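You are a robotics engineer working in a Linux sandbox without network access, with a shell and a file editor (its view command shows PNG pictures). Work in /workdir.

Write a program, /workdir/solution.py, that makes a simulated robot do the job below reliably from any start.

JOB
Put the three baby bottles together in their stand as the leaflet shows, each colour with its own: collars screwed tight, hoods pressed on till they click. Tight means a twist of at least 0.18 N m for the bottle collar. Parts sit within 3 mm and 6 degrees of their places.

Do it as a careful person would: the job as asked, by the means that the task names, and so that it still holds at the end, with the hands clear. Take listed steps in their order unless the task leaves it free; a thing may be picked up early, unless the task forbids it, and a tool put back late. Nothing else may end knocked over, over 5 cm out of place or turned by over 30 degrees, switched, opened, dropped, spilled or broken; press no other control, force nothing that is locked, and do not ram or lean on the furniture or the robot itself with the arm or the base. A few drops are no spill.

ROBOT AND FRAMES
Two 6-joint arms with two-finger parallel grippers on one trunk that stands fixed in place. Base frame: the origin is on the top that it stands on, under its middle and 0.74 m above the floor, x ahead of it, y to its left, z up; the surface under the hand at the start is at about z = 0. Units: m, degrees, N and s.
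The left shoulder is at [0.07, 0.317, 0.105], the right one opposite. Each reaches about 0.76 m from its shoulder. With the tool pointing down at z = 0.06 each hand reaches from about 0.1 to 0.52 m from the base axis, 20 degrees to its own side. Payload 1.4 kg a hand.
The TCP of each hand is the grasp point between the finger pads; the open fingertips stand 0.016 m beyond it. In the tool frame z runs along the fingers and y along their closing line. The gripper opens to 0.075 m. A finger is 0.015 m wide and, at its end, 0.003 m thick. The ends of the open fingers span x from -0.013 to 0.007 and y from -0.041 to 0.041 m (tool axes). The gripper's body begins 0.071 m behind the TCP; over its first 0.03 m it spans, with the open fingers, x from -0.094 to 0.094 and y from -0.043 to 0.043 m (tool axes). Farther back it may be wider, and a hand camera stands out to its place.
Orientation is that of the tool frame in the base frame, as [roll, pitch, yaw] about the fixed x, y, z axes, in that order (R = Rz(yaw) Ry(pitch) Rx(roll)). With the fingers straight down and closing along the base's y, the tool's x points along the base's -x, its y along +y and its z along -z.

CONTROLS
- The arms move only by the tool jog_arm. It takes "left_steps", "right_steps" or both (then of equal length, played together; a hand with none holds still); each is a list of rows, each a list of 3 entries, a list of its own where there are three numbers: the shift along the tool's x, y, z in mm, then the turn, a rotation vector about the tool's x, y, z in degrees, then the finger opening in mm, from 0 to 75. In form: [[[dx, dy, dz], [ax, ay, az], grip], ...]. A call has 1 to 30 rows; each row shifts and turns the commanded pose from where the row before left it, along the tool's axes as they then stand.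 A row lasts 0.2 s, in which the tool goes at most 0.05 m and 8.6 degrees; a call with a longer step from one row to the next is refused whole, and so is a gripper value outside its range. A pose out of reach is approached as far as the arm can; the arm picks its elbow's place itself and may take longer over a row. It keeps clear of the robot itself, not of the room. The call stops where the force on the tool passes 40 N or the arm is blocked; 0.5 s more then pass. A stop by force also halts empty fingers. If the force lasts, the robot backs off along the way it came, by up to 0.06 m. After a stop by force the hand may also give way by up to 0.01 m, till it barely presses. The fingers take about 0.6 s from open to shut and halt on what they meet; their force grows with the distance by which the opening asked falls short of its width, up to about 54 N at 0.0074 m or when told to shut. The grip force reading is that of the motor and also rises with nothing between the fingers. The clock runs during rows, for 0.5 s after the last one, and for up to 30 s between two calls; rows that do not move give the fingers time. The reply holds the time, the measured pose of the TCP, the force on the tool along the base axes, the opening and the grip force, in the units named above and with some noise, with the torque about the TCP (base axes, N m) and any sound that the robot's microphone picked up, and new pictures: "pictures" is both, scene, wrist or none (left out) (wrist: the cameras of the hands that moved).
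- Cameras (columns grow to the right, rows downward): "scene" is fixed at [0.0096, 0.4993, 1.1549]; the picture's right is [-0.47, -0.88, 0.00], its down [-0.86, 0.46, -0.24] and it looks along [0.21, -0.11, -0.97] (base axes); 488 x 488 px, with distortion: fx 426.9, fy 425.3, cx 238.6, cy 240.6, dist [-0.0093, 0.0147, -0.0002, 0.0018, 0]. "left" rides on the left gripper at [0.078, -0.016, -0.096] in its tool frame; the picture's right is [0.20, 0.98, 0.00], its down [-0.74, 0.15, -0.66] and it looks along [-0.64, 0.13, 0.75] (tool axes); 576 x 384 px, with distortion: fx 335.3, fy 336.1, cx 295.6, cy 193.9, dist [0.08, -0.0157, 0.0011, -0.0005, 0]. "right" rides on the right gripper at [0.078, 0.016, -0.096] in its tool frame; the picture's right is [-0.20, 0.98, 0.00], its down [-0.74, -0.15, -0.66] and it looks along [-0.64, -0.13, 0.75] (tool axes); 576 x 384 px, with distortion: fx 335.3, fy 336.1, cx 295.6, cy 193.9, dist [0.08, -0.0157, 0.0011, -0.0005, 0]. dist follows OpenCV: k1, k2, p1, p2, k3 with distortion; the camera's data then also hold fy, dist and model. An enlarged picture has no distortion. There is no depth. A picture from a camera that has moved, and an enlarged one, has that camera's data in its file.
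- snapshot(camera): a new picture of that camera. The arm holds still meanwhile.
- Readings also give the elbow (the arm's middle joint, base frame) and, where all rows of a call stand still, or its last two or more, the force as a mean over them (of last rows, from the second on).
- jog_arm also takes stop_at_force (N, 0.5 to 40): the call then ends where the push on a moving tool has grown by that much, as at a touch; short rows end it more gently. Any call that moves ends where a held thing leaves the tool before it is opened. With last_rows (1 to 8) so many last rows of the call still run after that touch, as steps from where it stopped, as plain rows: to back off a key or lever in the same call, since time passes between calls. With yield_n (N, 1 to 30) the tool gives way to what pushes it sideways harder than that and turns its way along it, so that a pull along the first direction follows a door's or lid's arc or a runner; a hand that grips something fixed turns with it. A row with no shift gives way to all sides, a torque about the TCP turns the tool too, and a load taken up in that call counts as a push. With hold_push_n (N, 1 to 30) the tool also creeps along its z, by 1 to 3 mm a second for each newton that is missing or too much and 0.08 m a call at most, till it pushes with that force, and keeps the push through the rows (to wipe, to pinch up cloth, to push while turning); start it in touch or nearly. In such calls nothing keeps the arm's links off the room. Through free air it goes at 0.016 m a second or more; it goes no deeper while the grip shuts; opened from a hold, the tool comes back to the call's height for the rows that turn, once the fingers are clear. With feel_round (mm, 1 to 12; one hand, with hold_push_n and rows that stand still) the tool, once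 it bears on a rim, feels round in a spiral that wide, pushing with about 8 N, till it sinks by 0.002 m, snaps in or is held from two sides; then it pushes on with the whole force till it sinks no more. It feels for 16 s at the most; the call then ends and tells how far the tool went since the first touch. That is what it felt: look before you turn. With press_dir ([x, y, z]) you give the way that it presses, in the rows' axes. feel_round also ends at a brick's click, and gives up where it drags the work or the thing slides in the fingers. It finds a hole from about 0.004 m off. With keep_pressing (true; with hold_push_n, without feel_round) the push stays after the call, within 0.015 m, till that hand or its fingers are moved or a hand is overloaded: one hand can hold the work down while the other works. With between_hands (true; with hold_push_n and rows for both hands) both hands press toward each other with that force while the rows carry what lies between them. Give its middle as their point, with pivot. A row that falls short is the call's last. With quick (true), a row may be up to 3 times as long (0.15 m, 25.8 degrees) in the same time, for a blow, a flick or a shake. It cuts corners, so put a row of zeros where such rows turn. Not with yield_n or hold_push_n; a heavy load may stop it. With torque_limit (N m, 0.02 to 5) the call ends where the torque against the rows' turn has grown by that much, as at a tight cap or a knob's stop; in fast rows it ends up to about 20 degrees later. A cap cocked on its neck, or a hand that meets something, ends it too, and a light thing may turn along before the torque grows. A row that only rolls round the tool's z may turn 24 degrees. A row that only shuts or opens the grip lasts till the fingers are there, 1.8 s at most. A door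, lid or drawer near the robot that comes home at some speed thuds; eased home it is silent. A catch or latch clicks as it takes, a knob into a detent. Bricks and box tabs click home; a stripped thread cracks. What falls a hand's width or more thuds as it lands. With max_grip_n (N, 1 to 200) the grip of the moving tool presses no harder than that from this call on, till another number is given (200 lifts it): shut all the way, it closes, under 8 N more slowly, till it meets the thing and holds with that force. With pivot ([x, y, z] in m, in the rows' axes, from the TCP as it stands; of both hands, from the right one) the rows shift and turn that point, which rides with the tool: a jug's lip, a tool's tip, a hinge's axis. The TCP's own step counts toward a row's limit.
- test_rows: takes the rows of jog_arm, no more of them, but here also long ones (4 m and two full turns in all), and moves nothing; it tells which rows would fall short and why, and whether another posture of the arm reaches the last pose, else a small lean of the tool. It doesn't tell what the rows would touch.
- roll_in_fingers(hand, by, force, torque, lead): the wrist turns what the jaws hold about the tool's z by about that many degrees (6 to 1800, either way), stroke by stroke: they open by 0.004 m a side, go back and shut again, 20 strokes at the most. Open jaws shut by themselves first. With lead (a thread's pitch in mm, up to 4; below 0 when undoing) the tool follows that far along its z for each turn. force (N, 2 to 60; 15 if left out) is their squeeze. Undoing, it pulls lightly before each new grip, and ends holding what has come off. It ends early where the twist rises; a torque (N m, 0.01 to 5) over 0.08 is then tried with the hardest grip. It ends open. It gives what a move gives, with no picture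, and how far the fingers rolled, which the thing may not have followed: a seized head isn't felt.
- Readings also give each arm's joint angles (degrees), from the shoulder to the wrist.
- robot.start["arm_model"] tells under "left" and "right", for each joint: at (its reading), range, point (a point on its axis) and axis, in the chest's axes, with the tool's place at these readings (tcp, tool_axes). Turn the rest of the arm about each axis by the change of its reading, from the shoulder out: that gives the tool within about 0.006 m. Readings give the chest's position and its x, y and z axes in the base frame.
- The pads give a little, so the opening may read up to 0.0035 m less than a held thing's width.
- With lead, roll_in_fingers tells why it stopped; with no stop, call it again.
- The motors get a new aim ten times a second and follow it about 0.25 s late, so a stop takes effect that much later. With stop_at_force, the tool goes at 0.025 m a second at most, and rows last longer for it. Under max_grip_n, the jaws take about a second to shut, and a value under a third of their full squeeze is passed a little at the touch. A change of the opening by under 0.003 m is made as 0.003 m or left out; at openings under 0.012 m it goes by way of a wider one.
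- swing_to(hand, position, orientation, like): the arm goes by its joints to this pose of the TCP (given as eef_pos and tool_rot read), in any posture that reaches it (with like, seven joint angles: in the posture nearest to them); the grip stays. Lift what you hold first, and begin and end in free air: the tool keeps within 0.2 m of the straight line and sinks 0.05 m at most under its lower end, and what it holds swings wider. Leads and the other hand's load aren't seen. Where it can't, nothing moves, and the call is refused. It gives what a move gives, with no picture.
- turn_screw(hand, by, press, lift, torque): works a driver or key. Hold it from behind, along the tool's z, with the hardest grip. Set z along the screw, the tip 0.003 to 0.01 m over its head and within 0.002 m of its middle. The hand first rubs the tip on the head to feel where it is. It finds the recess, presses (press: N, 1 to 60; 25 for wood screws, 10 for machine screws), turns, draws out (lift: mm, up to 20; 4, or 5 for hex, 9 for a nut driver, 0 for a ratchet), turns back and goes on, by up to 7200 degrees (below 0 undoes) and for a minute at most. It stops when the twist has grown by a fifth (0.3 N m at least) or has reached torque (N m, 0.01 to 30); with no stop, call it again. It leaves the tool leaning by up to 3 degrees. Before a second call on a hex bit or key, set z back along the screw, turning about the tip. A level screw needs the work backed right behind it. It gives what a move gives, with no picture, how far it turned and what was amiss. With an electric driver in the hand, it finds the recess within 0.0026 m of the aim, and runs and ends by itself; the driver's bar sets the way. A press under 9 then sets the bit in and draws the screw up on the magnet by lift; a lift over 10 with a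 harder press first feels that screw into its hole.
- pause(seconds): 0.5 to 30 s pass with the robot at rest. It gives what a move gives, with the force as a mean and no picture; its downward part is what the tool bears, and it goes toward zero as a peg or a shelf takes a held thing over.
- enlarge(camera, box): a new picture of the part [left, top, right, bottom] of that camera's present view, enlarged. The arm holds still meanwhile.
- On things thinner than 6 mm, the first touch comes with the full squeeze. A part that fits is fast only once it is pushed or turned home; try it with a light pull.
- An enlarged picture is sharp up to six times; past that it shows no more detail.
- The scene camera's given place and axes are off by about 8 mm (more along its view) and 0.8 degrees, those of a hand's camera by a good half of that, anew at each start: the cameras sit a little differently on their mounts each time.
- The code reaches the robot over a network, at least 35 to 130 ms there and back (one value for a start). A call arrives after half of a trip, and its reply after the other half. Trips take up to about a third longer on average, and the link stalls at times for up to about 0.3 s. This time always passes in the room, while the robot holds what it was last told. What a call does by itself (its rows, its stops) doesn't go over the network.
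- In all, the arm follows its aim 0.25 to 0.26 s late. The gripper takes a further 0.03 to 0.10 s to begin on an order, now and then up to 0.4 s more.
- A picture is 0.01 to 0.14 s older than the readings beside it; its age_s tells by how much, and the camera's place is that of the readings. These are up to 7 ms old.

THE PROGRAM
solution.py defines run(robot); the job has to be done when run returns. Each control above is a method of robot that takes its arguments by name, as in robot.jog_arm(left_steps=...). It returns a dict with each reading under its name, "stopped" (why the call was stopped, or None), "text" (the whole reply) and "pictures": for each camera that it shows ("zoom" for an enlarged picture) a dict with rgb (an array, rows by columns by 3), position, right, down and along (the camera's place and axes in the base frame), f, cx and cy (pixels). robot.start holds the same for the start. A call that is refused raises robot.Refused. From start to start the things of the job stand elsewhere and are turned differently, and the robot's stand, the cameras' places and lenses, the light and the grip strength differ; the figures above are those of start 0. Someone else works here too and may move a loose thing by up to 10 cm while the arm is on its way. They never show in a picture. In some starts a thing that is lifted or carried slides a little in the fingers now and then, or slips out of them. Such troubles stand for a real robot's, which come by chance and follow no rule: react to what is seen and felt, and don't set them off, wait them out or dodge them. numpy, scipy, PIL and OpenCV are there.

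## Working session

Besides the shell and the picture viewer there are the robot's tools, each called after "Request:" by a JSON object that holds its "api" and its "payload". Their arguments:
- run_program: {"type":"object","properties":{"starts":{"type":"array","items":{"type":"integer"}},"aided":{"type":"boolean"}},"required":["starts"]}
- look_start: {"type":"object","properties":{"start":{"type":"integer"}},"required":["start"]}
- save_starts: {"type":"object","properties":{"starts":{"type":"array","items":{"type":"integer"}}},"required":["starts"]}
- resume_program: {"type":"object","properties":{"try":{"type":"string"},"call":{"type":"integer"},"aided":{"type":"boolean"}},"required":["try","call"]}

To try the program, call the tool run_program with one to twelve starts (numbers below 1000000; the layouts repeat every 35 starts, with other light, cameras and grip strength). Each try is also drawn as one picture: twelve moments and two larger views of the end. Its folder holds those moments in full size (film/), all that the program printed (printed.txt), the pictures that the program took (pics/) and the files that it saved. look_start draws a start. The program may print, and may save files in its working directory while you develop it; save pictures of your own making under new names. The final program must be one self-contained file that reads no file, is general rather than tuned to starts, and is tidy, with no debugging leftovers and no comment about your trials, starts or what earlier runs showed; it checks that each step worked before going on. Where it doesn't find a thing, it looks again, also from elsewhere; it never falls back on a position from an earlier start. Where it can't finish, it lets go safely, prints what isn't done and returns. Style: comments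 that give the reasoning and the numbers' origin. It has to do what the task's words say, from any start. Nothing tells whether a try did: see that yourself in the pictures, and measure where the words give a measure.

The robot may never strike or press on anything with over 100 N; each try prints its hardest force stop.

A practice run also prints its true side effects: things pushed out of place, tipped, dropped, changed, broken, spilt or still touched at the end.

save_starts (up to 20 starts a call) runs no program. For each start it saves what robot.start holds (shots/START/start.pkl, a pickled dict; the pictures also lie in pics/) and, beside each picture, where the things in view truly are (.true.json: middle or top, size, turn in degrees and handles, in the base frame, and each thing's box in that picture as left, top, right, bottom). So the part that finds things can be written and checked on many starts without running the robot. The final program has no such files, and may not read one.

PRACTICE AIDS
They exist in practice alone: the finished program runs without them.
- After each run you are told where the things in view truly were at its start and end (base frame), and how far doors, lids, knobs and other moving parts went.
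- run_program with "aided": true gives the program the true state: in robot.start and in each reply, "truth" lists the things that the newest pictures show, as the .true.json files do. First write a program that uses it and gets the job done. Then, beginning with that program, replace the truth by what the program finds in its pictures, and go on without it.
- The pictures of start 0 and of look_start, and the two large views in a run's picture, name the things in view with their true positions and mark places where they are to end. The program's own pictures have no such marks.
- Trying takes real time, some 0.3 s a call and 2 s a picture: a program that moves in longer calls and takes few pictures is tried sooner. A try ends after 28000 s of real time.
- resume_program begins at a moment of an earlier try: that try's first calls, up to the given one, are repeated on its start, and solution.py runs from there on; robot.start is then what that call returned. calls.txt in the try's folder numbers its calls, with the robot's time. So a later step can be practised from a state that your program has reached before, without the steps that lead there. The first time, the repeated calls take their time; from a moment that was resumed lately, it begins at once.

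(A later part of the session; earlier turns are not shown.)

```bash
cd /workdir; cat src/00_head.py src/10_kin.py src/15_parts.py
```

```text
from collections import namedtuple

import cv2
import numpy as np
from scipy.linalg import block_diag
from scipy.ndimage import map_coordinates
from scipy.optimize import least_squares
from scipy.spatial import ConvexHull
from scipy.spatial.transform import Rotation

rad, deg, norm = np.radians, np.degrees, np.linalg.norm
UP = np.array([0., 0., 1.])
SIDES = ("left", "right")


class Trouble(Exception):
    """A step did not come out as it should; the caller looks again and tries anew."""


# ------------------------------------------------------------------------------ geometry

def unit(v):
    return v / np.maximum(norm(v, axis=-1, keepdims=True), 1e-12)


def about(axis, angle):
    """Rotation matrices round coordinate axis 0, 1 or 2."""
    angle = np.asarray(angle, float)
    i, j = (axis + 1) % 3, (axis + 2) % 3
    R = np.zeros(angle.shape + (3, 3))
    R[..., axis, axis] = 1
    R[..., i, i] = R[..., j, j] = np.cos(angle)
    R[..., j, i] = np.sin(angle)
    R[..., i, j] = -R[..., j, i]
    return R


def turn(vector):
    return Rotation.from_rotvec(vector).as_matrix()


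def turn_of(R):
    return Rotation.from_matrix(R).as_rotvec()


def apply(R, v):
    return (R @ np.asarray(v)[..., None])[..., 0]


def angle_between(a, b):
    return np.arccos(np.clip(np.sum(a * b, -1), -1, 1))


def swing(a, b):
    """The least rotation that takes direction a to direction b."""
    return turn(unit(np.cross(a, b) + 1e-12) * angle_between(a, b))


def frame(axis):
    """Some right-handed frame whose z is the axis."""
    x = unit(np.cross([0., 1, 0] if abs(axis[1]) < .9 else [1., 0, 0], axis))
    return np.column_stack([x, np.cross(axis, x), axis])


def leaning(azimuth, lean, roll=0.):
    """Tool that points down, leant toward the azimuth; at roll 0 its camera is underneath."""
    return about(2, azimuth) @ about(1, np.pi - np.asarray(lean)) @ about(2, roll)


def ramp(x, low, high):
    return np.clip((x - low) / (high - low), 0, 1)


def camera_pose(picture):
    axes = np.array([picture["right"], picture["down"], picture["along"]]).T
    return np.array(picture["position"]), turn(turn_of(axes))


# ------------------------------------------------------------------------------ kinematics
# Lengths and ranges are those of robot.start["arm_model"], with the angles counted so that
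# both arms are alike: R = Rz(q0) Ry(q1 + q2 + q3) Rx(q4) Rz(q5).

BASE = {"left": np.array([.06, .3, 0]), "right": np.array([.06, -.3, 0])}
SHOULDER_OUT, SHOULDER_UP = .02, .105
UPPER_ARM, FOREARM, FOREARM_BEND, WRIST = .264, .25226, rad(13.76), .074
TCP = np.array([.044, 0, .1663])                    # from the wrist point, in tool axes
LOWEST = {"left": rad([-173, -88, 2, -88, -88, -118]), "right": rad([-148, -88, 2, -88, -88, -118])}
HIGHEST = {"left": rad([148, 118, 175, 88, 88, 118]), "right": rad([173, 118, 175, 88, 88, 118])}


def chain(side, q):
    """A point on each joint's axis, the six axes and the tool's axes, for any stack of postures."""
    q = np.asarray(q)
    heading = about(2, q[..., 0])
    pitch = q[..., 1] + q[..., 2] + q[..., 3]
    points = [BASE[side] + 0 * q[..., :3], BASE[side] + heading @ [SHOULDER_OUT, 0, SHOULDER_UP]]
    for length, lean in ((UPPER_ARM, q[..., 1]), (FOREARM, q[..., 1] + q[..., 2] - FOREARM_BEND),
                         (WRIST, pitch)):
        points.append(points[-1] + length * (heading @ about(1, lean))[..., 2])
    wrist = heading @ about(1, pitch)
    R = wrist @ about(0, q[..., 4]) @ about(2, q[..., 5])
    axes = [heading[..., 2]] + 3 * [heading[..., 1]] + [wrist[..., 0], R[..., 2]]
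    return np.stack(points + points[-1:], -2), np.stack(axes, -2), R


def forward(side, q):
    points, _, R = chain(side, q)
    return points[..., 5, :] + R @ TCP, R


def inverse(side, p, R):
    """The elbow-up posture for a tool pose; NaN where the wrist is out of reach."""
    w = p - R @ TCP - BASE[side]
    heading = np.arctan2(w[..., 1], w[..., 0])
    M = about(2, -heading) @ R
    pitch = np.arctan2(M[..., 0, 2], M[..., 2, 2]) % (2 * np.pi)
    r = np.hypot(w[..., 0], w[..., 1]) - SHOULDER_OUT - WRIST * np.sin(pitch)
    z = w[..., 2] - SHOULDER_UP - WRIST * np.cos(pitch)
    c = (r * r + z * z - UPPER_ARM ** 2 - FOREARM ** 2) / (2 * UPPER_ARM * FOREARM)
    bend = np.where(abs(c) < 1, np.arccos(np.clip(c, -1, 1)), np.nan)
    lean = np.arctan2(r, z) - np.arctan2(FOREARM * np.sin(bend), UPPER_ARM + FOREARM * c)
    elbow = bend + FOREARM_BEND
    return np.stack([heading, lean, elbow, pitch - lean - elbow,
                     -np.arcsin(np.clip(M[..., 1, 2], -1, 1)),
                     np.arctan2(M[..., 1, 0], M[..., 1, 1])], -1)


def jacobian(side, q, point):
    """Shift of a point that rides on the tool (rows 0-2) and the tool's turn (3-5) per joint."""
    points, axes, _ = chain(side, q)
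    return np.concatenate([np.cross(axes, point[..., None, :] - points), axes], -1).swapaxes(-1, -2)


def weight_torque(side, q):
    """Torque of the arm's weight on each joint. The masses (kg) are rough ones for an arm of
    this size: they only give the sag its shape, its amount is fitted."""
    points, axes, R = chain(side, q)
    middles = (points[..., 1:5, :] + points[..., 2:, :]) / 2
    middles = np.concatenate([middles, (points[..., 5, :] + R @ [.005, 0, .07])[..., None, :]], -2)
    weights = -9.81 * np.array([1.47, .98, .47, .4, .7])
    carried = np.triu(np.ones((6, 6)))[:, 1:] * weights
    lever = carried @ middles - carried.sum(1)[:, None] * points
    return np.sum(axes * np.cross(lever, UP), -1)


# ------------------------------------------------------------------------------ the parts
# Every part is a solid of revolution. OUTLINE: (radius, height) in mm up its opaque skin,
# measured on enlarged pictures. BULK: cylinders (radius, from, to) in mm that enclose it.
# A part's place is the middle of its foot, its axis points to its top.

OUTLINE = {
    "bottle": [(26, 54.7), (26, 82.6)],              # the rest of it is clear plastic
    "vent": [(0, 0), (3, 0), (4, 1), (4, 47.3), (15, 66.8), (15, 71), (18.4, 71), (18.4, 79.3),
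             (8.6, 79.3), (8.6, 83), (0, 83)],
    "teat": [(0, 0), (18.5, 0), (18.5, 2.5), (13.8, 2.5), (13.8, 10.2), (12.9, 13), (6.4, 20.6),
             (5.2, 24), (6.2, 31.5), (5.6, 33.8), (3, 36.6), (0, 37)],
    "collar": [(20, 0), (25.4, 0), (26.1, 1.2), (26.1, 18.8), (25.5, 19.4), (22.3, 19.4), (22.5, 25.7),
               (21.6, 26.7), (14.5, 26.7), (14.5, 24.7), (20, 24.7), (20, 0)],
    "hood": [(0, 45), (23, 45), (23, 0), (25.8, 0), (25.8, 40.7), (19.8, 46.6), (0, 46.6)],
    "ring": [(26.5, 0), (31, 0), (31, 23), (27.7, 23), (26.5, 21.4), (26.5, 0)]}
PRINTED = {"bottle": [(25.75, 15.4), (25.75, 27.8), (25.75, 40.2)]}       # the measuring lines
BULK = {"bottle": [(26, 0, 92), (19, 92, 110)], "vent": [(4.5, 0, 50), (11, 50, 61), (18.5, 61, 83)],
        "teat": [(18.5, 0, 2.5), (14, 0, 17), (6.5, 17, 37)], "collar": [(26.1, 0, 27)],
        "hood": [(26, 0, 47)], "ring": [(31, -8, 23)], "peg": [(8.5, -44, 0)]}
MIDDLE = {"bottle": .068, "vent": .062, "teat": .01, "collar": .013, "hood": .023, "ring": .012}    # of what shows
KINDS = {"pink": ("ring", "bottle", "collar", "hood"), "green": ("ring", "bottle", "collar", "hood"),
         "yellow": ("ring", "bottle", "collar", "hood"), "blue": ("vent",), "beige": ("teat",)}
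BOARD = .008                                        # thickness of the boards and the stand's plate


class Thing:
    """A part in some frame: the base's, a camera's, or the tool's if an arm is its holder."""

    def __init__(self, kind, colour, place, axis):
        self.kind, self.colour, self.place, self.axis = kind, colour, place, axis
        self.holder, self.seated = None, False
        self.hits = self.misses = 0

    def __str__(self):
        return f"{self.colour} {self.kind}"

    def at(self, height):
        return self.place + height * self.axis

    def middle(self):
        return self.at(MIDDLE[self.kind])

    def state(self):
        return np.r_[self.place, self.axis]

    def nudge(self, change):
        self.place, self.axis = self.place + change[:3], unit(self.axis + change[3:])

    def carried(self, p, R):
        """The same part, seen from outside a frame that stands at p, R."""
        return Thing(self.kind, self.colour, p + R @ self.place, R @ self.axis)

    def within(self, p, R):
        return self.carried(-R.T @ p, R.T)

    def lowest(self):
        """Radius and height of the rim that comes nearest the table, and that rim's lowest z."""
        r, h = np.array([(r, h) for r, *ends in BULK[self.kind] for h in ends]).T / 1000
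        z = self.place[2] + h * self.axis[2] - r * np.hypot(*self.axis[:2])
        return r[z.argmin()], h[z.argmin()], z.min()

    def spread(self, shift, tilt):
        """Covariance of the state for these likely shifts (m) and tilts (rad) about the middle."""
        lever = np.vstack([-MIDDLE[self.kind] * np.eye(3), np.eye(3)])
        covariance = lever @ (tilt ** 2 * (np.eye(3) - np.outer(self.axis, self.axis)) + 1e-8 * np.eye(3)) @ lever.T
        covariance[:3, :3] += np.diag(np.square(shift) * np.ones(3))
        return covariance
```

```bash
cd /workdir; cat src/17_hand.py src/18_faults.py src/20_sight.py
```

```text
# ------------------------------------------------------------------------------ the hand's shape

# Sections through a finger in mm, from its outline in the hand's pictures: z, least and most x,
# and how far its inner and outer face lie beyond half the opening.
FINGER = np.array([(16, -5.1, 6, 0, 2.7), (9.4, -11.7, 6, 0, 3.9), (-10.9, -30.2, 6.1, .9, 7.5),
                   (-48.6, -66.2, 6, 3.6, 23.3), (-57, -90, 7, 3, 27)])


def finger_pieces():
    """A finger as two convex wedges."""
    corners = np.array([[(x1, y0, z), (x1, y1, z), (x0, y0, z), (x0, min(y0 + 3, y1), z)]
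                        for z, x0, x1, y0, y1 in FINGER]) / 1000
    return [ConvexHull(piece.reshape(-1, 3)) for piece in (corners[:3], corners[2:])]


def finger_balls():
    balls = []
    for z in (14.5, 10.5, 5, -2, -10, -20, -33, -48):
        x0, x1, y0, y1 = (np.interp(-z, -FINGER[:, 0], FINGER[:, i]) for i in (1, 2, 3, 4))
        r = (y1 - y0) / 2
        count = int((x1 - x0 - 2 * r) / max(5, 1.5 * r)) + 2
        balls += [(x, y0 + r, z, r) for x in np.linspace(x0 + r, x1 - r, count)]
    return np.array(balls) / 1000


FINGER_PIECES, FINGER_BALLS = finger_pieces(), finger_balls()


def behind_fingers(eye, points, opening):
    """Which of the points the fingers hide from the eye; all in tool axes."""
    hidden = np.zeros(len(points), bool)
    for flip in ([1, 1, 1], [1, -1, 1]):
        for piece in FINGER_PIECES:
            normals, offsets = piece.equations[:, :3], piece.equations[:, 3] - .0008
            outside = normals @ (eye * flip - [0, opening / 2, 0]) + offsets
            rate = ((points - eye) * flip) @ normals.T
            cross = -outside / np.where(rate == 0, 1e-12, rate)
            enter, leave = np.where(rate < 0, cross, 0).max(1), np.where(rate >= 0, cross, 1).min(1)
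            hidden |= enter < np.minimum(leave, 1)
    return hidden


def hand_balls(side, opening, load=None):
    """Fingers, body, camera stalk and whatever is held (a Thing in tool axes): rows x, y, z, r."""
    y = .016 if side == "right" else -.016
    finger = FINGER_BALLS + [0, opening / 2, 0, 0]
    balls = [finger, finger * [1, -1, 1, 1],
             [(x, s * .028, -.075, .018) for x in (-.078, -.044, -.01) for s in (-1, 0, 1)],
             [(-.044, 0, z, .045) for z in (-.11, -.14, -.17)],
             [(.082, y, -.1, .019), (.055, y / 2, -.11, .016), (.025, 0, -.115, .018)]]
    for r, low, high in BULK[load.kind] if load else ():
        heights = np.linspace(low + r / 2, high - r / 2, int((high - low) / max(r, 12)) + 1)
        balls.append([(*load.at(h / 1000), 1.1 * r / 1000) for h in heights])
    return np.concatenate(balls)


# ------------------------------------------------------------------------------ the arms' faults
# What separates an arm's readings from the truth, and the size to expect of each: the joints'
# zero offsets, their sag per N m, half their play, a rest that wanders as the posture changes,
# and the shift and turn of the camera's mount.

OFFSET, SAG, PLAY, WANDER, MOUNT_SHIFT, MOUNT_TURN = (
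    slice(a, b) for a, b in ((0, 6), (6, 12), (12, 18), (18, 24), (24, 27), (27, 30)))
FAULT_SPREAD = np.r_[rad([2] * 6), rad([1e-3, .15, .2, .5, 1, 1e-3]), rad([.15] * 6),
                     rad([.1, .1, .1, .2, .2, .2]), [.005] * 3, rad([.5] * 3)]


def joint_error(side, motors, slack, faults):
    return (faults[..., OFFSET] + faults[..., SAG] * weight_torque(side, motors)
            + faults[..., PLAY] * slack + faults[..., WANDER])


# ------------------------------------------------------------------------------ pictures
# Colours are told by their tint, log(R/G) and log(B/G), taken against that of the wooden top, so
# that neither the light nor a camera's cast matters. Of the tint's two parts, `cold` runs from
# pink to green and `deep` from blue over grey and wood to yellow.

GRIPPER_ROW = 335                                   # from this row on the hand sees its own body


def tint(rgb):
    light = np.log(rgb + 4)
    return light[..., [0, 2]] - light[..., 1:2]


def blur(image, width):
    return cv2.GaussianBlur(image.astype(np.float32), (0, 0), width)


def sample(image, at):
    at = at.astype(np.float32)
    return cv2.remap(image, at[..., 0], at[..., 1], cv2.INTER_LINEAR, borderMode=cv2.BORDER_REPLICATE)


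def wood_tint(pictures):
    """The commonest of the brownish tints."""
    pixels = np.concatenate([blur(p["rgb"], 1.5)[::3, ::3].reshape(-1, 3) for p in pictures])
    counts, reds, blues = np.histogram2d(*tint(pixels[pixels[:, 1] > 50]).T, 120, [[0, .6], [-.8, -.2]])
    i, j = np.unravel_index(blur(counts, 4).argmax(), counts.shape)
    return np.float32([reds[i] + .0025, blues[j] + .0025])


def undistorted(picture):
    """The picture as a plain pinhole camera would take it, and which of its pixels are real."""
    lens = np.array([[picture["f"], 0, picture["cx"]], [0, picture["fy"], picture["cy"]], [0, 0, 1]])
    plain = lens.copy()
    plain[1, 1] = picture["f"]
    maps = cv2.initUndistortRectifyMap(lens, np.array(picture["dist"], float), None, plain,
                                       picture["rgb"].shape[1::-1], cv2.CV_32FC1)
    real = cv2.remap(np.ones(maps[0].shape, np.uint8), *maps, cv2.INTER_NEAREST)
    real[GRIPPER_ROW:] = 0
    return (cv2.remap(picture["rgb"], *maps, cv2.INTER_CUBIC, borderMode=cv2.BORDER_REPLICATE),
            cv2.erode(real, np.ones((7, 7)), borderValue=0))


class View:
    """A hand camera's picture, with the arm's readings at that moment."""

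    def __init__(self, arm, picture):
        self.arm, self.motors, self.slack, self.opening = arm, arm.motors, arm.slack.copy(), arm.opening
        self.f, self.centre = picture["f"], np.array([picture["cx"], picture["cy"]])
        self.rgb, self.real = undistorted(picture)

    def develop(self):
        """Work out how much each pixel looks like each of the parts' colours."""
        self.image = blur(self.rgb, .7)
        red, blue = np.moveaxis(tint(self.image) - self.arm.wood, -1, 0)
        self.cold, self.deep = cold, deep = -.87 * red - .48 * blue, .48 * red - .87 * blue
        self.fingers = self.finger_mask()
        lit = ramp(self.image.max(2), 18, 35)
        # A teat is only 0.04 colder than the wood and the boards, so their level is taken locally.
        smooth, level = blur(cold, 1.3), np.zeros((96, 144), np.float32)
        small, usable = smooth[::4, ::4], ((self.image[..., 1] > 50) & ~self.fingers)[::4, ::4]
        for band in (.03, .02, .018, .018):
            plain = usable & (abs(small - level) < band)
            level = blur(small * plain, 6) / (blur(plain, 6) + 1e-3)
        above = smooth - cv2.resize(level, cold.shape[::-1])
        self.likeness = {name: (lit * like).astype(np.float32) for name, like in {
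            "green": ramp(cold - .6 * np.maximum(deep, 0), .1, .45) * ramp(deep, -.6, -.45),
            "pink": ramp(-cold, .08, .32),
            "yellow": ramp(deep, .2, .6) * ramp(cold, .03, .15),
            "blue": ramp(-deep, .38, .58) * ramp(cold, 0, .05) * ramp(-cold, -.45, -.3),
            "beige": ramp(above, .008, .03) * ramp(-above, -.14, -.09) * ramp(deep, -.24, -.14)
            * ramp(-deep, -.4, -.28)}.items()}

    def finger_mask(self):
        place, axes = self.arm.camera()
        mask = np.zeros_like(self.real)
        for flip in ([1, 1, 1], [1, -1, 1]):
            for piece in FINGER_PIECES:
                corners = self.pixel(((piece.points + [0, self.opening / 2, 0]) * flip - place) @ axes)
                cv2.fillConvexPoly(mask, cv2.convexHull(corners.round().astype(np.int32)), 1)
        return cv2.dilate(mask, np.ones((7, 7))) >= self.real

    def pose(self, faults=None):
        """The camera's true place and axes, for one set of faults or a stack of them."""
        arm = self.arm
        faults = arm.faults if faults is None else faults
        p, R = forward(arm.side, self.motors + joint_error(arm.side, self.motors, self.slack, faults))
        place, axes = arm.camera(faults)
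        return p + apply(R, place), R @ axes

    def pixel(self, points):
        return points[..., :2] / np.maximum(points[..., 2:], .01) * self.f + self.centre

    def ray(self, pixels):
        return np.concatenate([(pixels - self.centre) / self.f, np.ones(pixels.shape[:-1] + (1,))], -1)

    def covers(self, pixels):
        return sample(self.real, pixels[None])[0] > 0

    def hidden(self, points):
        place, axes = self.arm.camera()
        return behind_fingers(place, points @ axes.T + place, self.opening)


# ------------------------------------------------------------------------------ fitting a part to a picture
# Here things are given in the camera's frame. A part's edges are of three sorts: its RIM against
# the background, a CREASE between two of its faces, and a printed LINE.

RIM, CREASE, LINE = range(3)
Edges = namedtuple("Edges", "points pixels normals lengths sorts share")
Sighting = namedtuple("Sighting", "thing covariance score share")


def cast(thing, rays):
    """Depth at which each ray meets the part's skin from outside (inf if not), and which piece of it."""
    axes = frame(thing.axis)
    (ox, oy, oz), (dx, dy, dz) = -thing.place @ axes, (rays @ axes).T
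    outline = np.array(OUTLINE[thing.kind])[..., None] / 1000
    (r0, h0), (r1, h1) = outline[:-1].swapaxes(0, 1), outline[1:].swapaxes(0, 1)
    h1 = np.where(h0 == h1, h0 + 1e-5, h1)          # a flat face is a very blunt cone
    slope = (r1 - r0) / (h1 - h0)
    apex = r0 + slope * (oz - h0)
    a, b = dx * dx + dy * dy - (slope * dz) ** 2, ox * dx + oy * dy - apex * slope * dz
    with np.errstate(all="ignore"):
        t = (-b - np.sign(h1 - h0) * np.sqrt(b * b - a * (ox * ox + oy * oy - apex * apex))) / a
        h = oz + t * dz
        t = np.where(((h - h0) * (h - h1) <= 0) & (t > 0), t, np.inf)
    return t.min(0), t.argmin(0)


def edges_of(view, thing, others):
    """Points on the edges that the part shows, past the fingers and the other things."""
    axes = frame(thing.axis)
    eye, outline = -thing.place @ axes, np.array(OUTLINE[thing.kind]) / 1000
    printed = np.array(PRINTED.get(thing.kind, [])).reshape(-1, 2) / 1000
    points, strokes = [], []                        # each point stands for a short stroke of its edge
    for r, h in [*np.unique(outline[outline[:, 0] > 0], axis=0), *printed]:
        count = int(r / .0005) + 6
        x, y = np.cos(np.arange(count) * 2 * np.pi / count), np.sin(np.arange(count) * 2 * np.pi / count)
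        if thing.kind == "bottle":                  # its far side is too pale through the plastic
            x, y = np.array([x, y])[:, x * eye[0] + y * eye[1] > r]
        points.append(np.c_[r * x, r * y, h + 0 * x])
        strokes.append(np.c_[-y, x, 0 * x] * 2 * np.pi * r / count)
    sorts = np.concatenate([np.full(len(p), LINE if i >= len(points) - len(printed) else RIM) for i, p in enumerate(points)])
    for (r0, h0), (r1, h1) in zip(outline, outline[1:]):
        grazing = (r0 + (r1 - r0) / (h1 - h0 + 1e-9) * (eye[2] - h0)) / (np.hypot(*eye[:2]) + 1e-9)
        count = int(np.hypot(r1 - r0, h1 - h0) / .0025) + 1
        for side in (1, -1) if abs(grazing) < 1 else ():
            out = about(2, np.arctan2(eye[1], eye[0]) + side * np.arccos(grazing))[:, 0]
            stroke = ((r1 - r0) * out + (h1 - h0) * UP) / count
            points.append(r0 * out + h0 * UP + (np.arange(count)[:, None] + .5) * stroke)
            strokes.append(np.tile(stroke, (count, 1)))
    points, strokes = thing.place + np.concatenate(points) @ axes.T, np.concatenate(strokes) @ axes.T
    sorts = np.r_[sorts, np.full(len(points) - len(sorts), RIM)]
    if not len(points):
        return Edges(*[np.zeros(0)] * 5, 0)
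    pixels = view.pixel(points)
    along = view.pixel(points + strokes / 2) - view.pixel(points - strokes / 2)
    lengths, normals, depth = norm(along, axis=1), unit(along[:, ::-1] * [1, -1]), points[:, 2]

    # A ray just on either side of each point tells what sort of edge it lies on, if any.
    aside = normals * np.maximum(.3, .00012 * view.f / depth)[:, None]
    reach, piece = (x.reshape(2, -1) for x in cast(thing, view.ray(np.r_[pixels - aside, pixels + aside])))
    hit, faces = np.isfinite(reach), unit(np.diff(outline, axis=0))
    normals[hit[1] & ~hit[0]] *= -1
    front = reach.min(0) > depth - .004
    rim = (hit[0] != hit[1]) & front & (sorts == RIM)
    crease = hit.all(0) & front & (reach.min(0) < depth + .004) & (sorts == RIM)
    crease &= ((faces[piece[0]] * faces[piece[1]]).sum(1) < .8) | (reach.max(0) > depth + .01)
    sorts[crease] = CREASE
    whole = lengths[rim].sum() + 1e-9
    if thing.kind == "bottle":                      # end on, hardly anything of it shows
        whole /= max(ramp(np.hypot(*unit(eye - MIDDLE["bottle"] * UP)[:2]), .2, .5), .01)
    keep = (rim | crease | (sorts == LINE) & ~hit.any(0)) & view.covers(pixels) & (depth > .02)
    keep[keep] = ~view.hidden(points[keep])
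    for other in others:
        if keep.any() and angle_between(unit(other.middle()), unit(thing.middle())) < (
                .065 / norm(other.middle()) + .065 / norm(thing.middle())):
            at = np.nonzero(keep)[0]
            beyond = cast(other, view.ray(pixels[at] + 3 * normals[at]))[0]
            keep[at] = cast(other, view.ray(pixels[at] - 2 * normals[at]))[0] > depth[at] - .002
            if other.colour == thing.colour:
                sorts[at[np.isfinite(beyond) & (sorts[at] == RIM)]] = CREASE
    return Edges(points[keep], pixels[keep], normals[keep], lengths[keep], sorts[keep], lengths[rim & keep].sum() / whole)


def edge_evidence(view, edges, colour, span):
    """Along each edge point's normal: where the picture has edges, and how well they suit."""
    steps = np.arange(-span - 3, span + 3.1, .5)
    across, sorts = edges.normals[:, None, ::-1] * [1, -1], edges.sorts[:, None]
    at = edges.pixels[:, None] + steps[:, None] * edges.normals[:, None]

    def profile(image):
        return (sample(image, at - 1.5 * across) + sample(image, at) + sample(image, at + 1.5 * across)) / 3

    rgb, like = profile(view.image), profile(view.likeness[colour])
    change = norm(rgb[:, 7:-5] - rgb[:, 5:-7], axis=2)
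    contrast = change / (rgb[:, 6:-6].mean(2) + 25)
    inside, outside = like[:, 1:-11], like[:, 11:-1]
    # A teat's edge against wood has a third of the contrast of the coloured parts' edges.
    sharp = np.minimum(contrast / (.06 if colour == "beige" else .18), 1) * .8 + .2 * np.minimum(2 * contrast, 1)
    suits = np.where(sorts == RIM, np.maximum(inside - outside, .1 * inside) * sharp,
                     .6 * np.minimum(inside, outside) * np.minimum(contrast / .2, 1))
    if (sorts == LINE).any():
        ink = profile(.6 * view.deep + .4 * view.cold if colour == "yellow" else view.cold) * (-1 if colour == "pink" else 1)
        ridge = ink[:, 6:-6] - np.maximum(ink[:, 1:-11], ink[:, 11:-1])
        suits, change = np.where(sorts == LINE, .8 * ramp(ridge, .01, .08), suits), np.where(sorts == LINE, ink[:, 6:-6], change)
    before, here, after = change[:, :-2], change[:, 1:-1], change[:, 2:]
    between = .25 * np.clip((before - after) / np.minimum(before - 2 * here + after, -1e-9), -1, 1)
    return steps[7:-7] + between, suits[:, 1:-1] * ((here >= after) & (here > before))


def edge_rates(view, edges, thing):
    """How far each edge point moves along its normal per change of the thing's state."""
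    points, normals = edges.points, edges.normals
    pull = np.c_[normals, -(normals * points[:, :2]).sum(1) / points[:, 2]] * view.f / points[:, 2:]
    return np.c_[pull, np.cross(np.cross(points - thing.place, pull), thing.axis)]


def best_shift(view, edges, colour, reach):
    """The shift in the picture that puts the most of the part's colour just inside its rim."""
    rim = np.nonzero(edges.sorts == RIM)[0][::2]
    step = max(1.5, reach / 12)
    grid = np.stack(np.meshgrid(*2 * [np.arange(-12, 13) * step]), -1).reshape(-1, 1, 2)
    grid = grid[norm(grid[:, 0], axis=1) <= reach]
    at, like = edges.pixels[rim] + grid, view.likeness[colour]
    gain = sum(sample(like, at - wide * edges.normals[rim]) - sample(like, at + wide * edges.normals[rim])
               for wide in (1 + step / 2, 2 + 1.5 * step)) @ edges.lengths[rim]
    return grid[np.argmax(gain * (1 - .3 * (norm(grid[:, 0], axis=1) / reach) ** 2)), 0]


def fit(view, guess, covariance, others=()):
    """Draw a guess with this covariance onto the picture's edges. None if too little of it shows."""
    thing = guess.carried(np.zeros(3), np.eye(3))
    scale = view.f / max(thing.middle()[2], .03)
    belief = np.linalg.inv(4 * covariance + guess.spread(.003, rad(4)))
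    for stage, span in enumerate((0, 7, 5, 3.5, 2.5)):
        edges = edges_of(view, thing, others)
        if (edges.sorts == RIM).sum() < 8:
            return None
        rates = edge_rates(view, edges, thing)
        if stage == 0:
            doubt = np.sqrt(np.einsum("ij,jk,ik->i", rates, covariance, rates)[edges.sorts == RIM].mean())
            thing.place += np.r_[best_shift(view, edges, thing.colour, np.clip(3 * doubt, 4, 50)) / scale, 0]
            continue
        span *= max(1, scale / 1800)
        offsets, suits = edge_evidence(view, edges, thing.colour, round(span))
        change = np.zeros(6)
        # Each point is drawn to the edges near it, and "near" narrows from round to round.
        for near in span * np.array([.6, .4, .3, .22]):
            off = offsets - (rates @ change)[:, None]
            pulls = suits * np.exp(-.5 * (off / near) ** 2)
            total = pulls.sum(1) + .15
            weights = np.minimum(edges.lengths, 4) / 12 / total / near ** 2      # one independent value in 12 px
            information = rates.T @ (rates * (weights * pulls.sum(1))[:, None]) + belief
            change = np.linalg.solve(information, rates.T @ (weights * (pulls * offsets).sum(1))
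                                     + belief @ (guess.state() - thing.state()))
        thing.nudge(change)
    matched = (np.minimum(2 * suits, 1) * (abs(off) < 1 + .0003 * scale)).max(1)
    counts = edges.lengths * np.array([1, .15, .3])[edges.sorts]
    # The outlines and the lens are good to about 0.2 mm across the view and 0.6 % along it.
    floor = thing.spread(.0002 + .25 / scale, rad(.8))
    floor[:3, :3] += np.outer(thing.middle(), thing.middle()) * .006 ** 2
    floor[3:, 3:] += np.outer(thing.axis, thing.axis)
    return Sighting(thing, np.linalg.inv(information) + floor, matched @ counts / counts.sum(), edges.share)


def silhouette(view, thing, step=2):
    """A grid of pixels round the part, and which of them it covers."""
    middle = thing.middle()
    reach = {"vent": .068, "teat": .033}.get(thing.kind, .042) * view.f * norm(middle) / middle[2] ** 2
    ticks = np.arange(-reach, reach, max(step, reach / 22))
    grid = view.pixel(middle) + np.stack(np.meshgrid(ticks, ticks), -1)
    return grid, np.isfinite(cast(thing, view.ray(grid.reshape(-1, 2)))[0]).reshape(grid.shape[:2])


def resting_axes(kind, dropped):
    """The ways in which a part may lie on the table. A vent rests on its flange and its tip."""
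    axes = [UP]
    tilt = {"bottle": 90, "vent": 78, "teat": 113}.get(kind, 90)
    if kind in ("bottle", "vent") or dropped and kind != "ring":
        axes += [about(2, a) @ about(1, rad(tilt)) @ UP for a in rad(np.arange(0, 360, 24))]
    return axes + [-UP] * (dropped and kind != "ring")


def discover(view, known, wanted, dropped):
    """Sightings of parts in the coloured patches that the known things do not account for."""
    p, R = view.pose()
    found = []
    for colour in {colour for colour, _ in wanted}:
        like = blur(view.likeness[colour], 1) * ~view.fingers
        for thing in known:
            if thing.colour == colour:
                grid, covered = silhouette(view, thing)
                for x, y in grid[covered]:
                    cv2.circle(like, (round(x), round(y)), int(grid[0, 1, 0] - grid[0, 0, 0]) + 3, 0, -1)
        patches = cv2.morphologyEx(np.uint8(like > .5), cv2.MORPH_OPEN, np.ones((7, 7) if colour == "beige" else (2, 2)))
        count, labels, boxes, centres = cv2.connectedComponentsWithStats(patches)
        for label in range(1, count):
            area, ray = boxes[label, 4], R @ view.ray(centres[label])
            spot = p - ray * p[2] / min(ray[2], -1e-3)
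            if area < 150 or norm(spot - p) > .6 or not -.1 < spot[0] < .8:
                continue
            patch, guesses = np.float32(labels == label), []
            for kind in (kind for c, kind in wanted if c == colour):
                for axis in resting_axes(kind, dropped):
                    thing = Thing(kind, colour, np.zeros(3), axis)
                    thing.place[2] = BOARD / 2 - thing.lowest()[2]
                    thing.place += p + ray * (thing.middle()[2] - p[2]) / ray[2] - thing.middle()
                    thing = thing.within(p, R)
                    grid, covered = silhouette(view, thing)
                    size = covered.sum() * (grid[0, 1, 0] - grid[0, 0, 0]) ** 2
                    if .35 * size < area < 2.5 * size:
                        shift = centres[label] - grid[covered].mean(0)
                        common = sample(patch, grid + shift)[covered].mean() * size
                        thing.place += np.r_[shift * thing.middle()[2] / view.f, 0]
                        guesses.append((common / (size + area - common), thing))
            sightings = []
            for overlap, thing in sorted(guesses, key=lambda guess: -guess[0]):
                if overlap > .3 and sum(s.thing.kind == thing.kind for s in sightings) < 3:
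                    sighting = fit(view, thing, thing.spread(np.array([.003, .003, .012]), rad(9)), known)
                    if sighting and sighting.share > .6:
                        grid, covered = silhouette(view, sighting.thing)
                        size = covered.sum() * (grid[0, 1, 0] - grid[0, 0, 0]) ** 2
                        common = sample(patch, grid)[covered].mean() * size if size else 0
                        sightings.append(sighting._replace(score=sighting.score * np.sqrt(common / (size + area - common))))
            found += sorted(sightings, key=lambda s: -s.score)[:1]
    return found


def mount_misfit(views):
    """The fingers are the one dark thing that stays put in all of an arm's pictures. Returns a
    function of the faults: how far (px) their modelled outline lies from that dark patch's."""
    view = views[0]
    grey = np.percentile([v.rgb.mean(2) for v in views], 70, axis=0).astype(np.float32)
    low, high = cv2.erode(grey, np.ones((7, 7))), cv2.dilate(grey, np.ones((7, 7)))
    dark = np.uint8(np.where(high > 1.7 * low, 2 * grey < low + high, grey < .55 * np.median(grey[:100])))
    dark = cv2.morphologyEx(dark, cv2.MORPH_CLOSE, np.ones((5, 5)))
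    outside = blur(cv2.distanceTransform(1 - dark, cv2.DIST_L2, 0) - cv2.distanceTransform(dark, cv2.DIST_L2, 0), 1)
    z = np.r_[16, 16, np.arange(14, -40, -4)]
    x0, x1, y0, y1 = (np.interp(-z, -FINGER[:, 0], FINGER[:, i]) for i in (1, 2, 3, 4))
    ridges = np.r_[np.c_[x0, y0, z], np.c_[x1, y1, z]] / 1000 + [0, view.opening / 2, 0]
    ridges = np.r_[ridges, ridges * [1, -1, 1]]

    def misfit(faults):
        place, axes = view.arm.camera(faults)
        pixels = view.pixel((ridges - place) @ axes)
        return map_coordinates(outside, pixels.T[::-1], order=1, mode="nearest") * ramp(GRIPPER_ROW - pixels[:, 1], 0, 20)

    return misfit
```

```bash
cd /workdir; cat src/30_world.py src/40_plan.py
```

```text
# ------------------------------------------------------------------------------ what is where

GOOD = .5
LOG = []


class World:
    """One Kalman filter over both arms' faults and all things' places and axes. Each sighting thus
    both finds a thing and calibrates the arm, and the newest one counts most where the hand now is."""

    def __init__(self, arms):
        self.arms, self.things = arms, []
        self.forget()

    def forget(self):
        """Keep the estimates as first guesses, but trust them no more than that."""
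        self.covariance = block_diag(*[np.diag(FAULT_SPREAD ** 2)] * 2, *[t.spread(.02, .3) for t in self.things])
        self.looked_from = {arm: arm.motors for arm in self.arms}

    def rows(self, member):
        size = len(FAULT_SPREAD)
        if member in self.arms:
            return size * self.arms.index(member) + np.arange(size)
        return 2 * size + 6 * self.things.index(member) + np.arange(6)

    def add(self, thing, shift, tilt):
        self.things.append(thing)
        self.covariance = block_diag(self.covariance, thing.spread(shift, tilt))

    def remove(self, thing):
        for axis in (0, 1):
            self.covariance = np.delete(self.covariance, self.rows(thing), axis)
        self.things.remove(thing)

    def renew(self, thing, pose, shift, tilt, holder=None):
        """Start a thing afresh at the pose of another."""
        self.remove(thing)
        thing.place, thing.axis, thing.holder = pose.place, pose.axis, holder
        self.add(thing, shift, tilt)

    def shake(self, things, shift, tilt=0.):
        """These things may have been moved a little, all as one."""
        rows = np.concatenate([self.rows(thing) for thing in things])
        self.covariance[np.ix_(rows, rows)] += np.tile(things[0].spread(shift, tilt), (len(things),) * 2)

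    def joined(self, rates):
        whole = np.zeros((len(next(iter(rates.values()))), len(self.covariance)))
        for member, rate in rates.items():
            whole[:, self.rows(member)] = rate
        return whole

    def learn(self, rates, misfit, noise, limit=np.inf):
        """Take in a measurement that misses its forecast by `misfit` and changes with the members at
        these rates. One that is off by many times the spread counts less; beyond `limit`, not at all."""
        rates = self.joined(rates)
        shared = self.covariance @ rates.T
        spread = rates @ shared + noise
        surprise = misfit @ np.linalg.solve(spread, misfit)
        if surprise > limit:
            return False
        gain = np.linalg.solve(spread * max(1, surprise / (6 + 2 * len(misfit))), shared.T).T
        self.covariance = self.covariance - gain @ shared.T
        self.covariance = (self.covariance + self.covariance.T) / 2
        change = gain @ misfit
        for arm in self.arms:
            arm.faults = arm.faults + change[self.rows(arm)]
        for thing in self.things:
            thing.nudge(change[self.rows(thing)])
        return True

    def learn_mount(self, views):
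        arm, misfit = views[0].arm, mount_misfit(views)
        mount, faults = slice(MOUNT_SHIFT.start, MOUNT_TURN.stop), np.zeros(len(FAULT_SPREAD))

        def residuals(x):
            return np.r_[misfit(np.r_[faults[:mount.start], x * FAULT_SPREAD[mount]]) / 2, x]

        for softness in (10, 3, .7):
            best = least_squares(residuals, faults[mount] / FAULT_SPREAD[mount], loss="cauchy", f_scale=softness, diff_step=None,
                                 jac=lambda x: np.array([residuals(x + e) - residuals(x - e) for e in .02 * np.eye(6)]).T / .04)
            faults[mount] = best.x * FAULT_SPREAD[mount]
        arm.faults[mount], rows = faults[mount], self.rows(arm)[mount]
        self.covariance[np.ix_(rows, rows)] = (np.linalg.inv(best.jac.T @ best.jac + np.eye(6))
                                               * np.outer(FAULT_SPREAD[mount], FAULT_SPREAD[mount]))
        return best

    def rest(self, thing):
        """A loose thing touches the table or a board; a ring stands level on its plate."""
        if thing.kind == "ring":
            self.learn({thing: np.eye(6)[2:5]}, np.r_[BOARD, 0, 0] - thing.state()[2:5], np.diag([.0003, .002, .002]) ** 2)
            return
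        r, h, z = thing.lowest()
        rate = np.r_[UP, -r * unit(thing.axis[:2]), h]
        self.learn({thing: rate[None]}, np.array([BOARD / 2 - z]), np.array([[.004 ** 2]]), 16)

    def forecast(self, view, thing):
        """The thing in the camera's frame, and how that changes with the arm's faults and its own state."""
        arm, small = view.arm, 1e-5
        faults = arm.faults + np.r_[[0 * arm.faults], small * np.eye(len(arm.faults))]
        p, R = arm.camera(faults) if thing.holder else view.pose(faults)
        states = np.c_[apply(R.swapaxes(1, 2), thing.place - p), thing.axis @ R]
        return thing.within(p[0], R[0]), {arm: (states[1:] - states[0]).T / small, thing: block_diag(R[0].T, R[0].T)}

    def take_in(self, view, thing, sighting, limit):
        guess, rates = self.forecast(view, thing)
        return self.learn(rates, sighting.thing.state() - guess.state(), sighting.covariance, limit)

    def in_view(self, view):
        """The things in front of the camera, each in the camera's frame."""
        pose, camera = view.pose(), view.arm.camera()
        seen = {t: t.within(*camera if t.holder else pose) for t in self.things if t.holder in (None, view.arm)}
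        return {t: s for t, s in seen.items() if .03 < s.middle()[2] and norm(s.middle()) < .6
                and (abs(s.middle()[:2]) - .03 < s.middle()[2] * view.centre / view.f).all()}

    def study(self, view):
        """Follow the known things into a view. Returns for each one that should show whether it did."""
        arm, rows = view.arm, self.rows(view.arm)[WANDER]
        kept = np.exp(-norm(view.motors - self.looked_from[arm]) / rad(30) - .01)
        self.looked_from[arm], arm.faults[WANDER] = view.motors, kept * arm.faults[WANDER]
        self.covariance[rows] *= kept
        self.covariance[:, rows] *= kept
        self.covariance[rows, rows] += (1 - kept ** 2) * FAULT_SPREAD[WANDER] ** 2
        view.develop()
        shown = {}
        # The plainest things come first, so that the faint ones are sought in a narrow place.
        for thing in sorted(self.in_view(view), key=lambda t: (not t.holder, t.kind in ("bottle", "teat"), -t.hits)):
            guess, rates = self.forecast(view, thing)
            rates = self.joined(rates)
            others = [seen for t, seen in self.in_view(view).items() if t is not thing]
            sighting = fit(view, guess, rates @ self.covariance @ rates.T, others)
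            LOG.append((view, thing, guess, sighting))
            if sighting and sighting.share > .25:
                if sighting.score > GOOD and self.take_in(view, thing, sighting, 60):
                    shown[thing] = True
                    thing.hits += sighting.score * sighting.share
                elif sighting.share > .6:
                    shown[thing] = False
                    thing.misses += sighting.share
        return shown

    def explore(self, view, wanted, dropped=False):
        """Study a view, then enter whatever else of the wanted sorts it shows."""
        shown = self.study(view)
        known = [seen for thing, seen in self.in_view(view).items() if shown.get(thing, True)]
        for sighting in discover(view, known, wanted, dropped):
            LOG.append((view, None, None, sighting))
            if sighting.score > GOOD:
                thing = sighting.thing.carried(*view.pose())
                self.add(thing, .1, 1)
                self.take_in(view, thing, sighting, np.inf)
                thing.hits = sighting.score * sighting.share
        return shown


# ------------------------------------------------------------------------------ keeping clear
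# The hand is a heap of balls in tool axes, the things in the room are cylinders.

def link_balls(side, q):
    """Balls along the upper arm, forearm and wrist, in the base frame."""
    points = chain(side, q)[0]
    along = np.array([.25, .5, .75, 1])[:, None]
    balls = [points[..., i, None, :] * (1 - along) + points[..., i + 1, None, :] * along for i in (1, 2)]
    return np.concatenate(balls + [points[..., 4:5, :]], -2), np.full(9, .045)


class Room:
    """What an arm has to keep clear of."""

    def __init__(self, things, rods, leaflet, floor=BOARD):
        rows = [(*t.at((low + high) / 2000), *t.axis, r / 1000, (high - low) / 2000)
                for t in things for r, low, high in BULK[t.kind]]
        rows += [(*(a + b) / 2, *unit(b - a), r, norm(b - a) / 2) for a, b, r in rods]
        self.solids, self.leaflet, self.floor = np.array(rows), leaflet, floor

    def gap(self, points, radii, most=.04):
        """The least free space (up to `most`) round each set of balls in a stack; not the table's."""
        x_foot, y_low, y_high = self.leaflet
        x, y, z = np.moveaxis(points, -1, 0)
        gaps = np.maximum(np.maximum((x_foot - x) * .87 + z * .5, z - .28), np.maximum(y_low - y, y - y_high))
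        gaps = np.minimum(gaps - radii, most).reshape(-1)
        flat, radii = points.reshape(-1, 3), np.broadcast_to(radii, x.shape).reshape(-1)
        reach = np.hypot(self.solids[:, 6], self.solids[:, 7]) + most
        apart = (flat * flat).sum(1)[:, None] - 2 * flat @ self.solids[:, :3].T + (self.solids[:, :3] ** 2).sum(1)
        i, j = np.nonzero(apart < (reach + radii[:, None]) ** 2)
        v, solid = flat[i] - self.solids[j, :3], self.solids[j]
        h = (v * solid[:, 3:6]).sum(1)
        out, over = np.sqrt(np.maximum(apart[i, j] - h * h, 0)) - solid[:, 6], abs(h) - solid[:, 7]
        d = np.minimum(np.maximum(out, over), 0) + np.hypot(np.maximum(out, 0), np.maximum(over, 0))
        np.minimum.at(gaps, i, d - radii[i])
        return gaps.reshape(x.shape).min(-1)

    def gap_at(self, side, q, balls):
        """Free space round arm and hand in each posture: to things, table and the arm's own foot."""
        p, R = forward(side, q)
        hand = p[..., None, :] + balls[:, :3] @ R.swapaxes(-1, -2)
        links, thickness = link_balls(side, q)
        points, radii = np.concatenate([hand, links], -2), np.r_[balls[:, 3], thickness]
        own = np.hypot(norm(hand[..., :2] - BASE[side][:2], axis=-1), np.maximum(hand[..., 2] - .11, 0)) - .06
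        for k in range(3):
            own = np.minimum(own, norm(hand - links[..., k, None, :], axis=-1) - .04)
        low = np.minimum((hand[..., 2] - balls[:, 3]).min(-1), (links[..., 2:, 2] - thickness[2:]).min(-1))
        return np.minimum(np.minimum(self.gap(points, radii), (own - balls[:, 3]).min(-1)), low - self.floor)


def steps_between(side, q0, q1, shift, angle):
    """Postures on the joints' straight way, no farther apart than a shift and a turn of the tool."""
    fine = np.linspace(0, 1, 25)
    p, R = forward(side, q0 + fine[:, None] * (q1 - q0))
    cost = np.maximum(norm(np.diff(p, axis=0), axis=1) / shift,
                      norm(turn_of(R[:-1].swapaxes(1, 2) @ R[1:]), axis=1) / angle)
    cost = np.r_[0, np.cumsum(np.maximum(cost, abs(q1 - q0).max() / 24 / (1.5 * angle)) + 1e-9)]
    t = np.interp(np.linspace(0, cost[-1], int(cost[-1]) + 2), cost, fine)
    return q0 + t[1:, None] * (q1 - q0)


def route(side, q0, q1, room, balls, margin=.025):
    """Corners of a way with `margin` of free space; near its ends, with what the ends have."""
    ends = room.gap_at(side, np.array([q0, q1]), balls)
    tips = forward(side, np.array([q0, q1]))[0]

    def clear(a, b):
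        q = steps_between(side, a, b, .015, .1)
        away = norm(forward(side, q)[0][:, None] - tips, axis=-1)
        return (room.gap_at(side, q, balls) >= np.minimum((ends - .002 + .15 * away).min(1), margin)).all()

    if clear(q0, q1):
        return [q1]
    # Corners are drawn round the straight way, with the arm raised more often than not.
    chance = np.random.default_rng(0)
    corners = q0 + chance.uniform(-.1, 1.1, (500, 1)) * (q1 - q0)
    corners += chance.uniform(.15, 1, (500, 1)) * chance.normal([0, -.3, -.2, -.1, 0, 0], [.3, .4, .4, .4, .25, .25], (500, 6))
    corners = corners[((corners > LOWEST[side] + .08) & (corners < HIGHEST[side] - .08)).all(1)]
    corners = corners[room.gap_at(side, corners, balls) > margin]
    corners = corners[np.argsort(norm(corners - q0, axis=1) + norm(corners - q1, axis=1))][:120]
    firsts, seconds = [], []
    for q in corners:
        out, back = clear(q0, q), clear(q, q1)
        if out and back:
            return [q, q1]
        for a, b in [(q, b) for b in seconds[:3] if out] + [(a, q) for a in firsts[:3] if back]:
            if clear(a, b):
                return [a, b, q1]
        firsts += [q] * int(out)
        seconds += [q] * int(back)
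    raise Trouble(f"no free way for the {side} arm")
```

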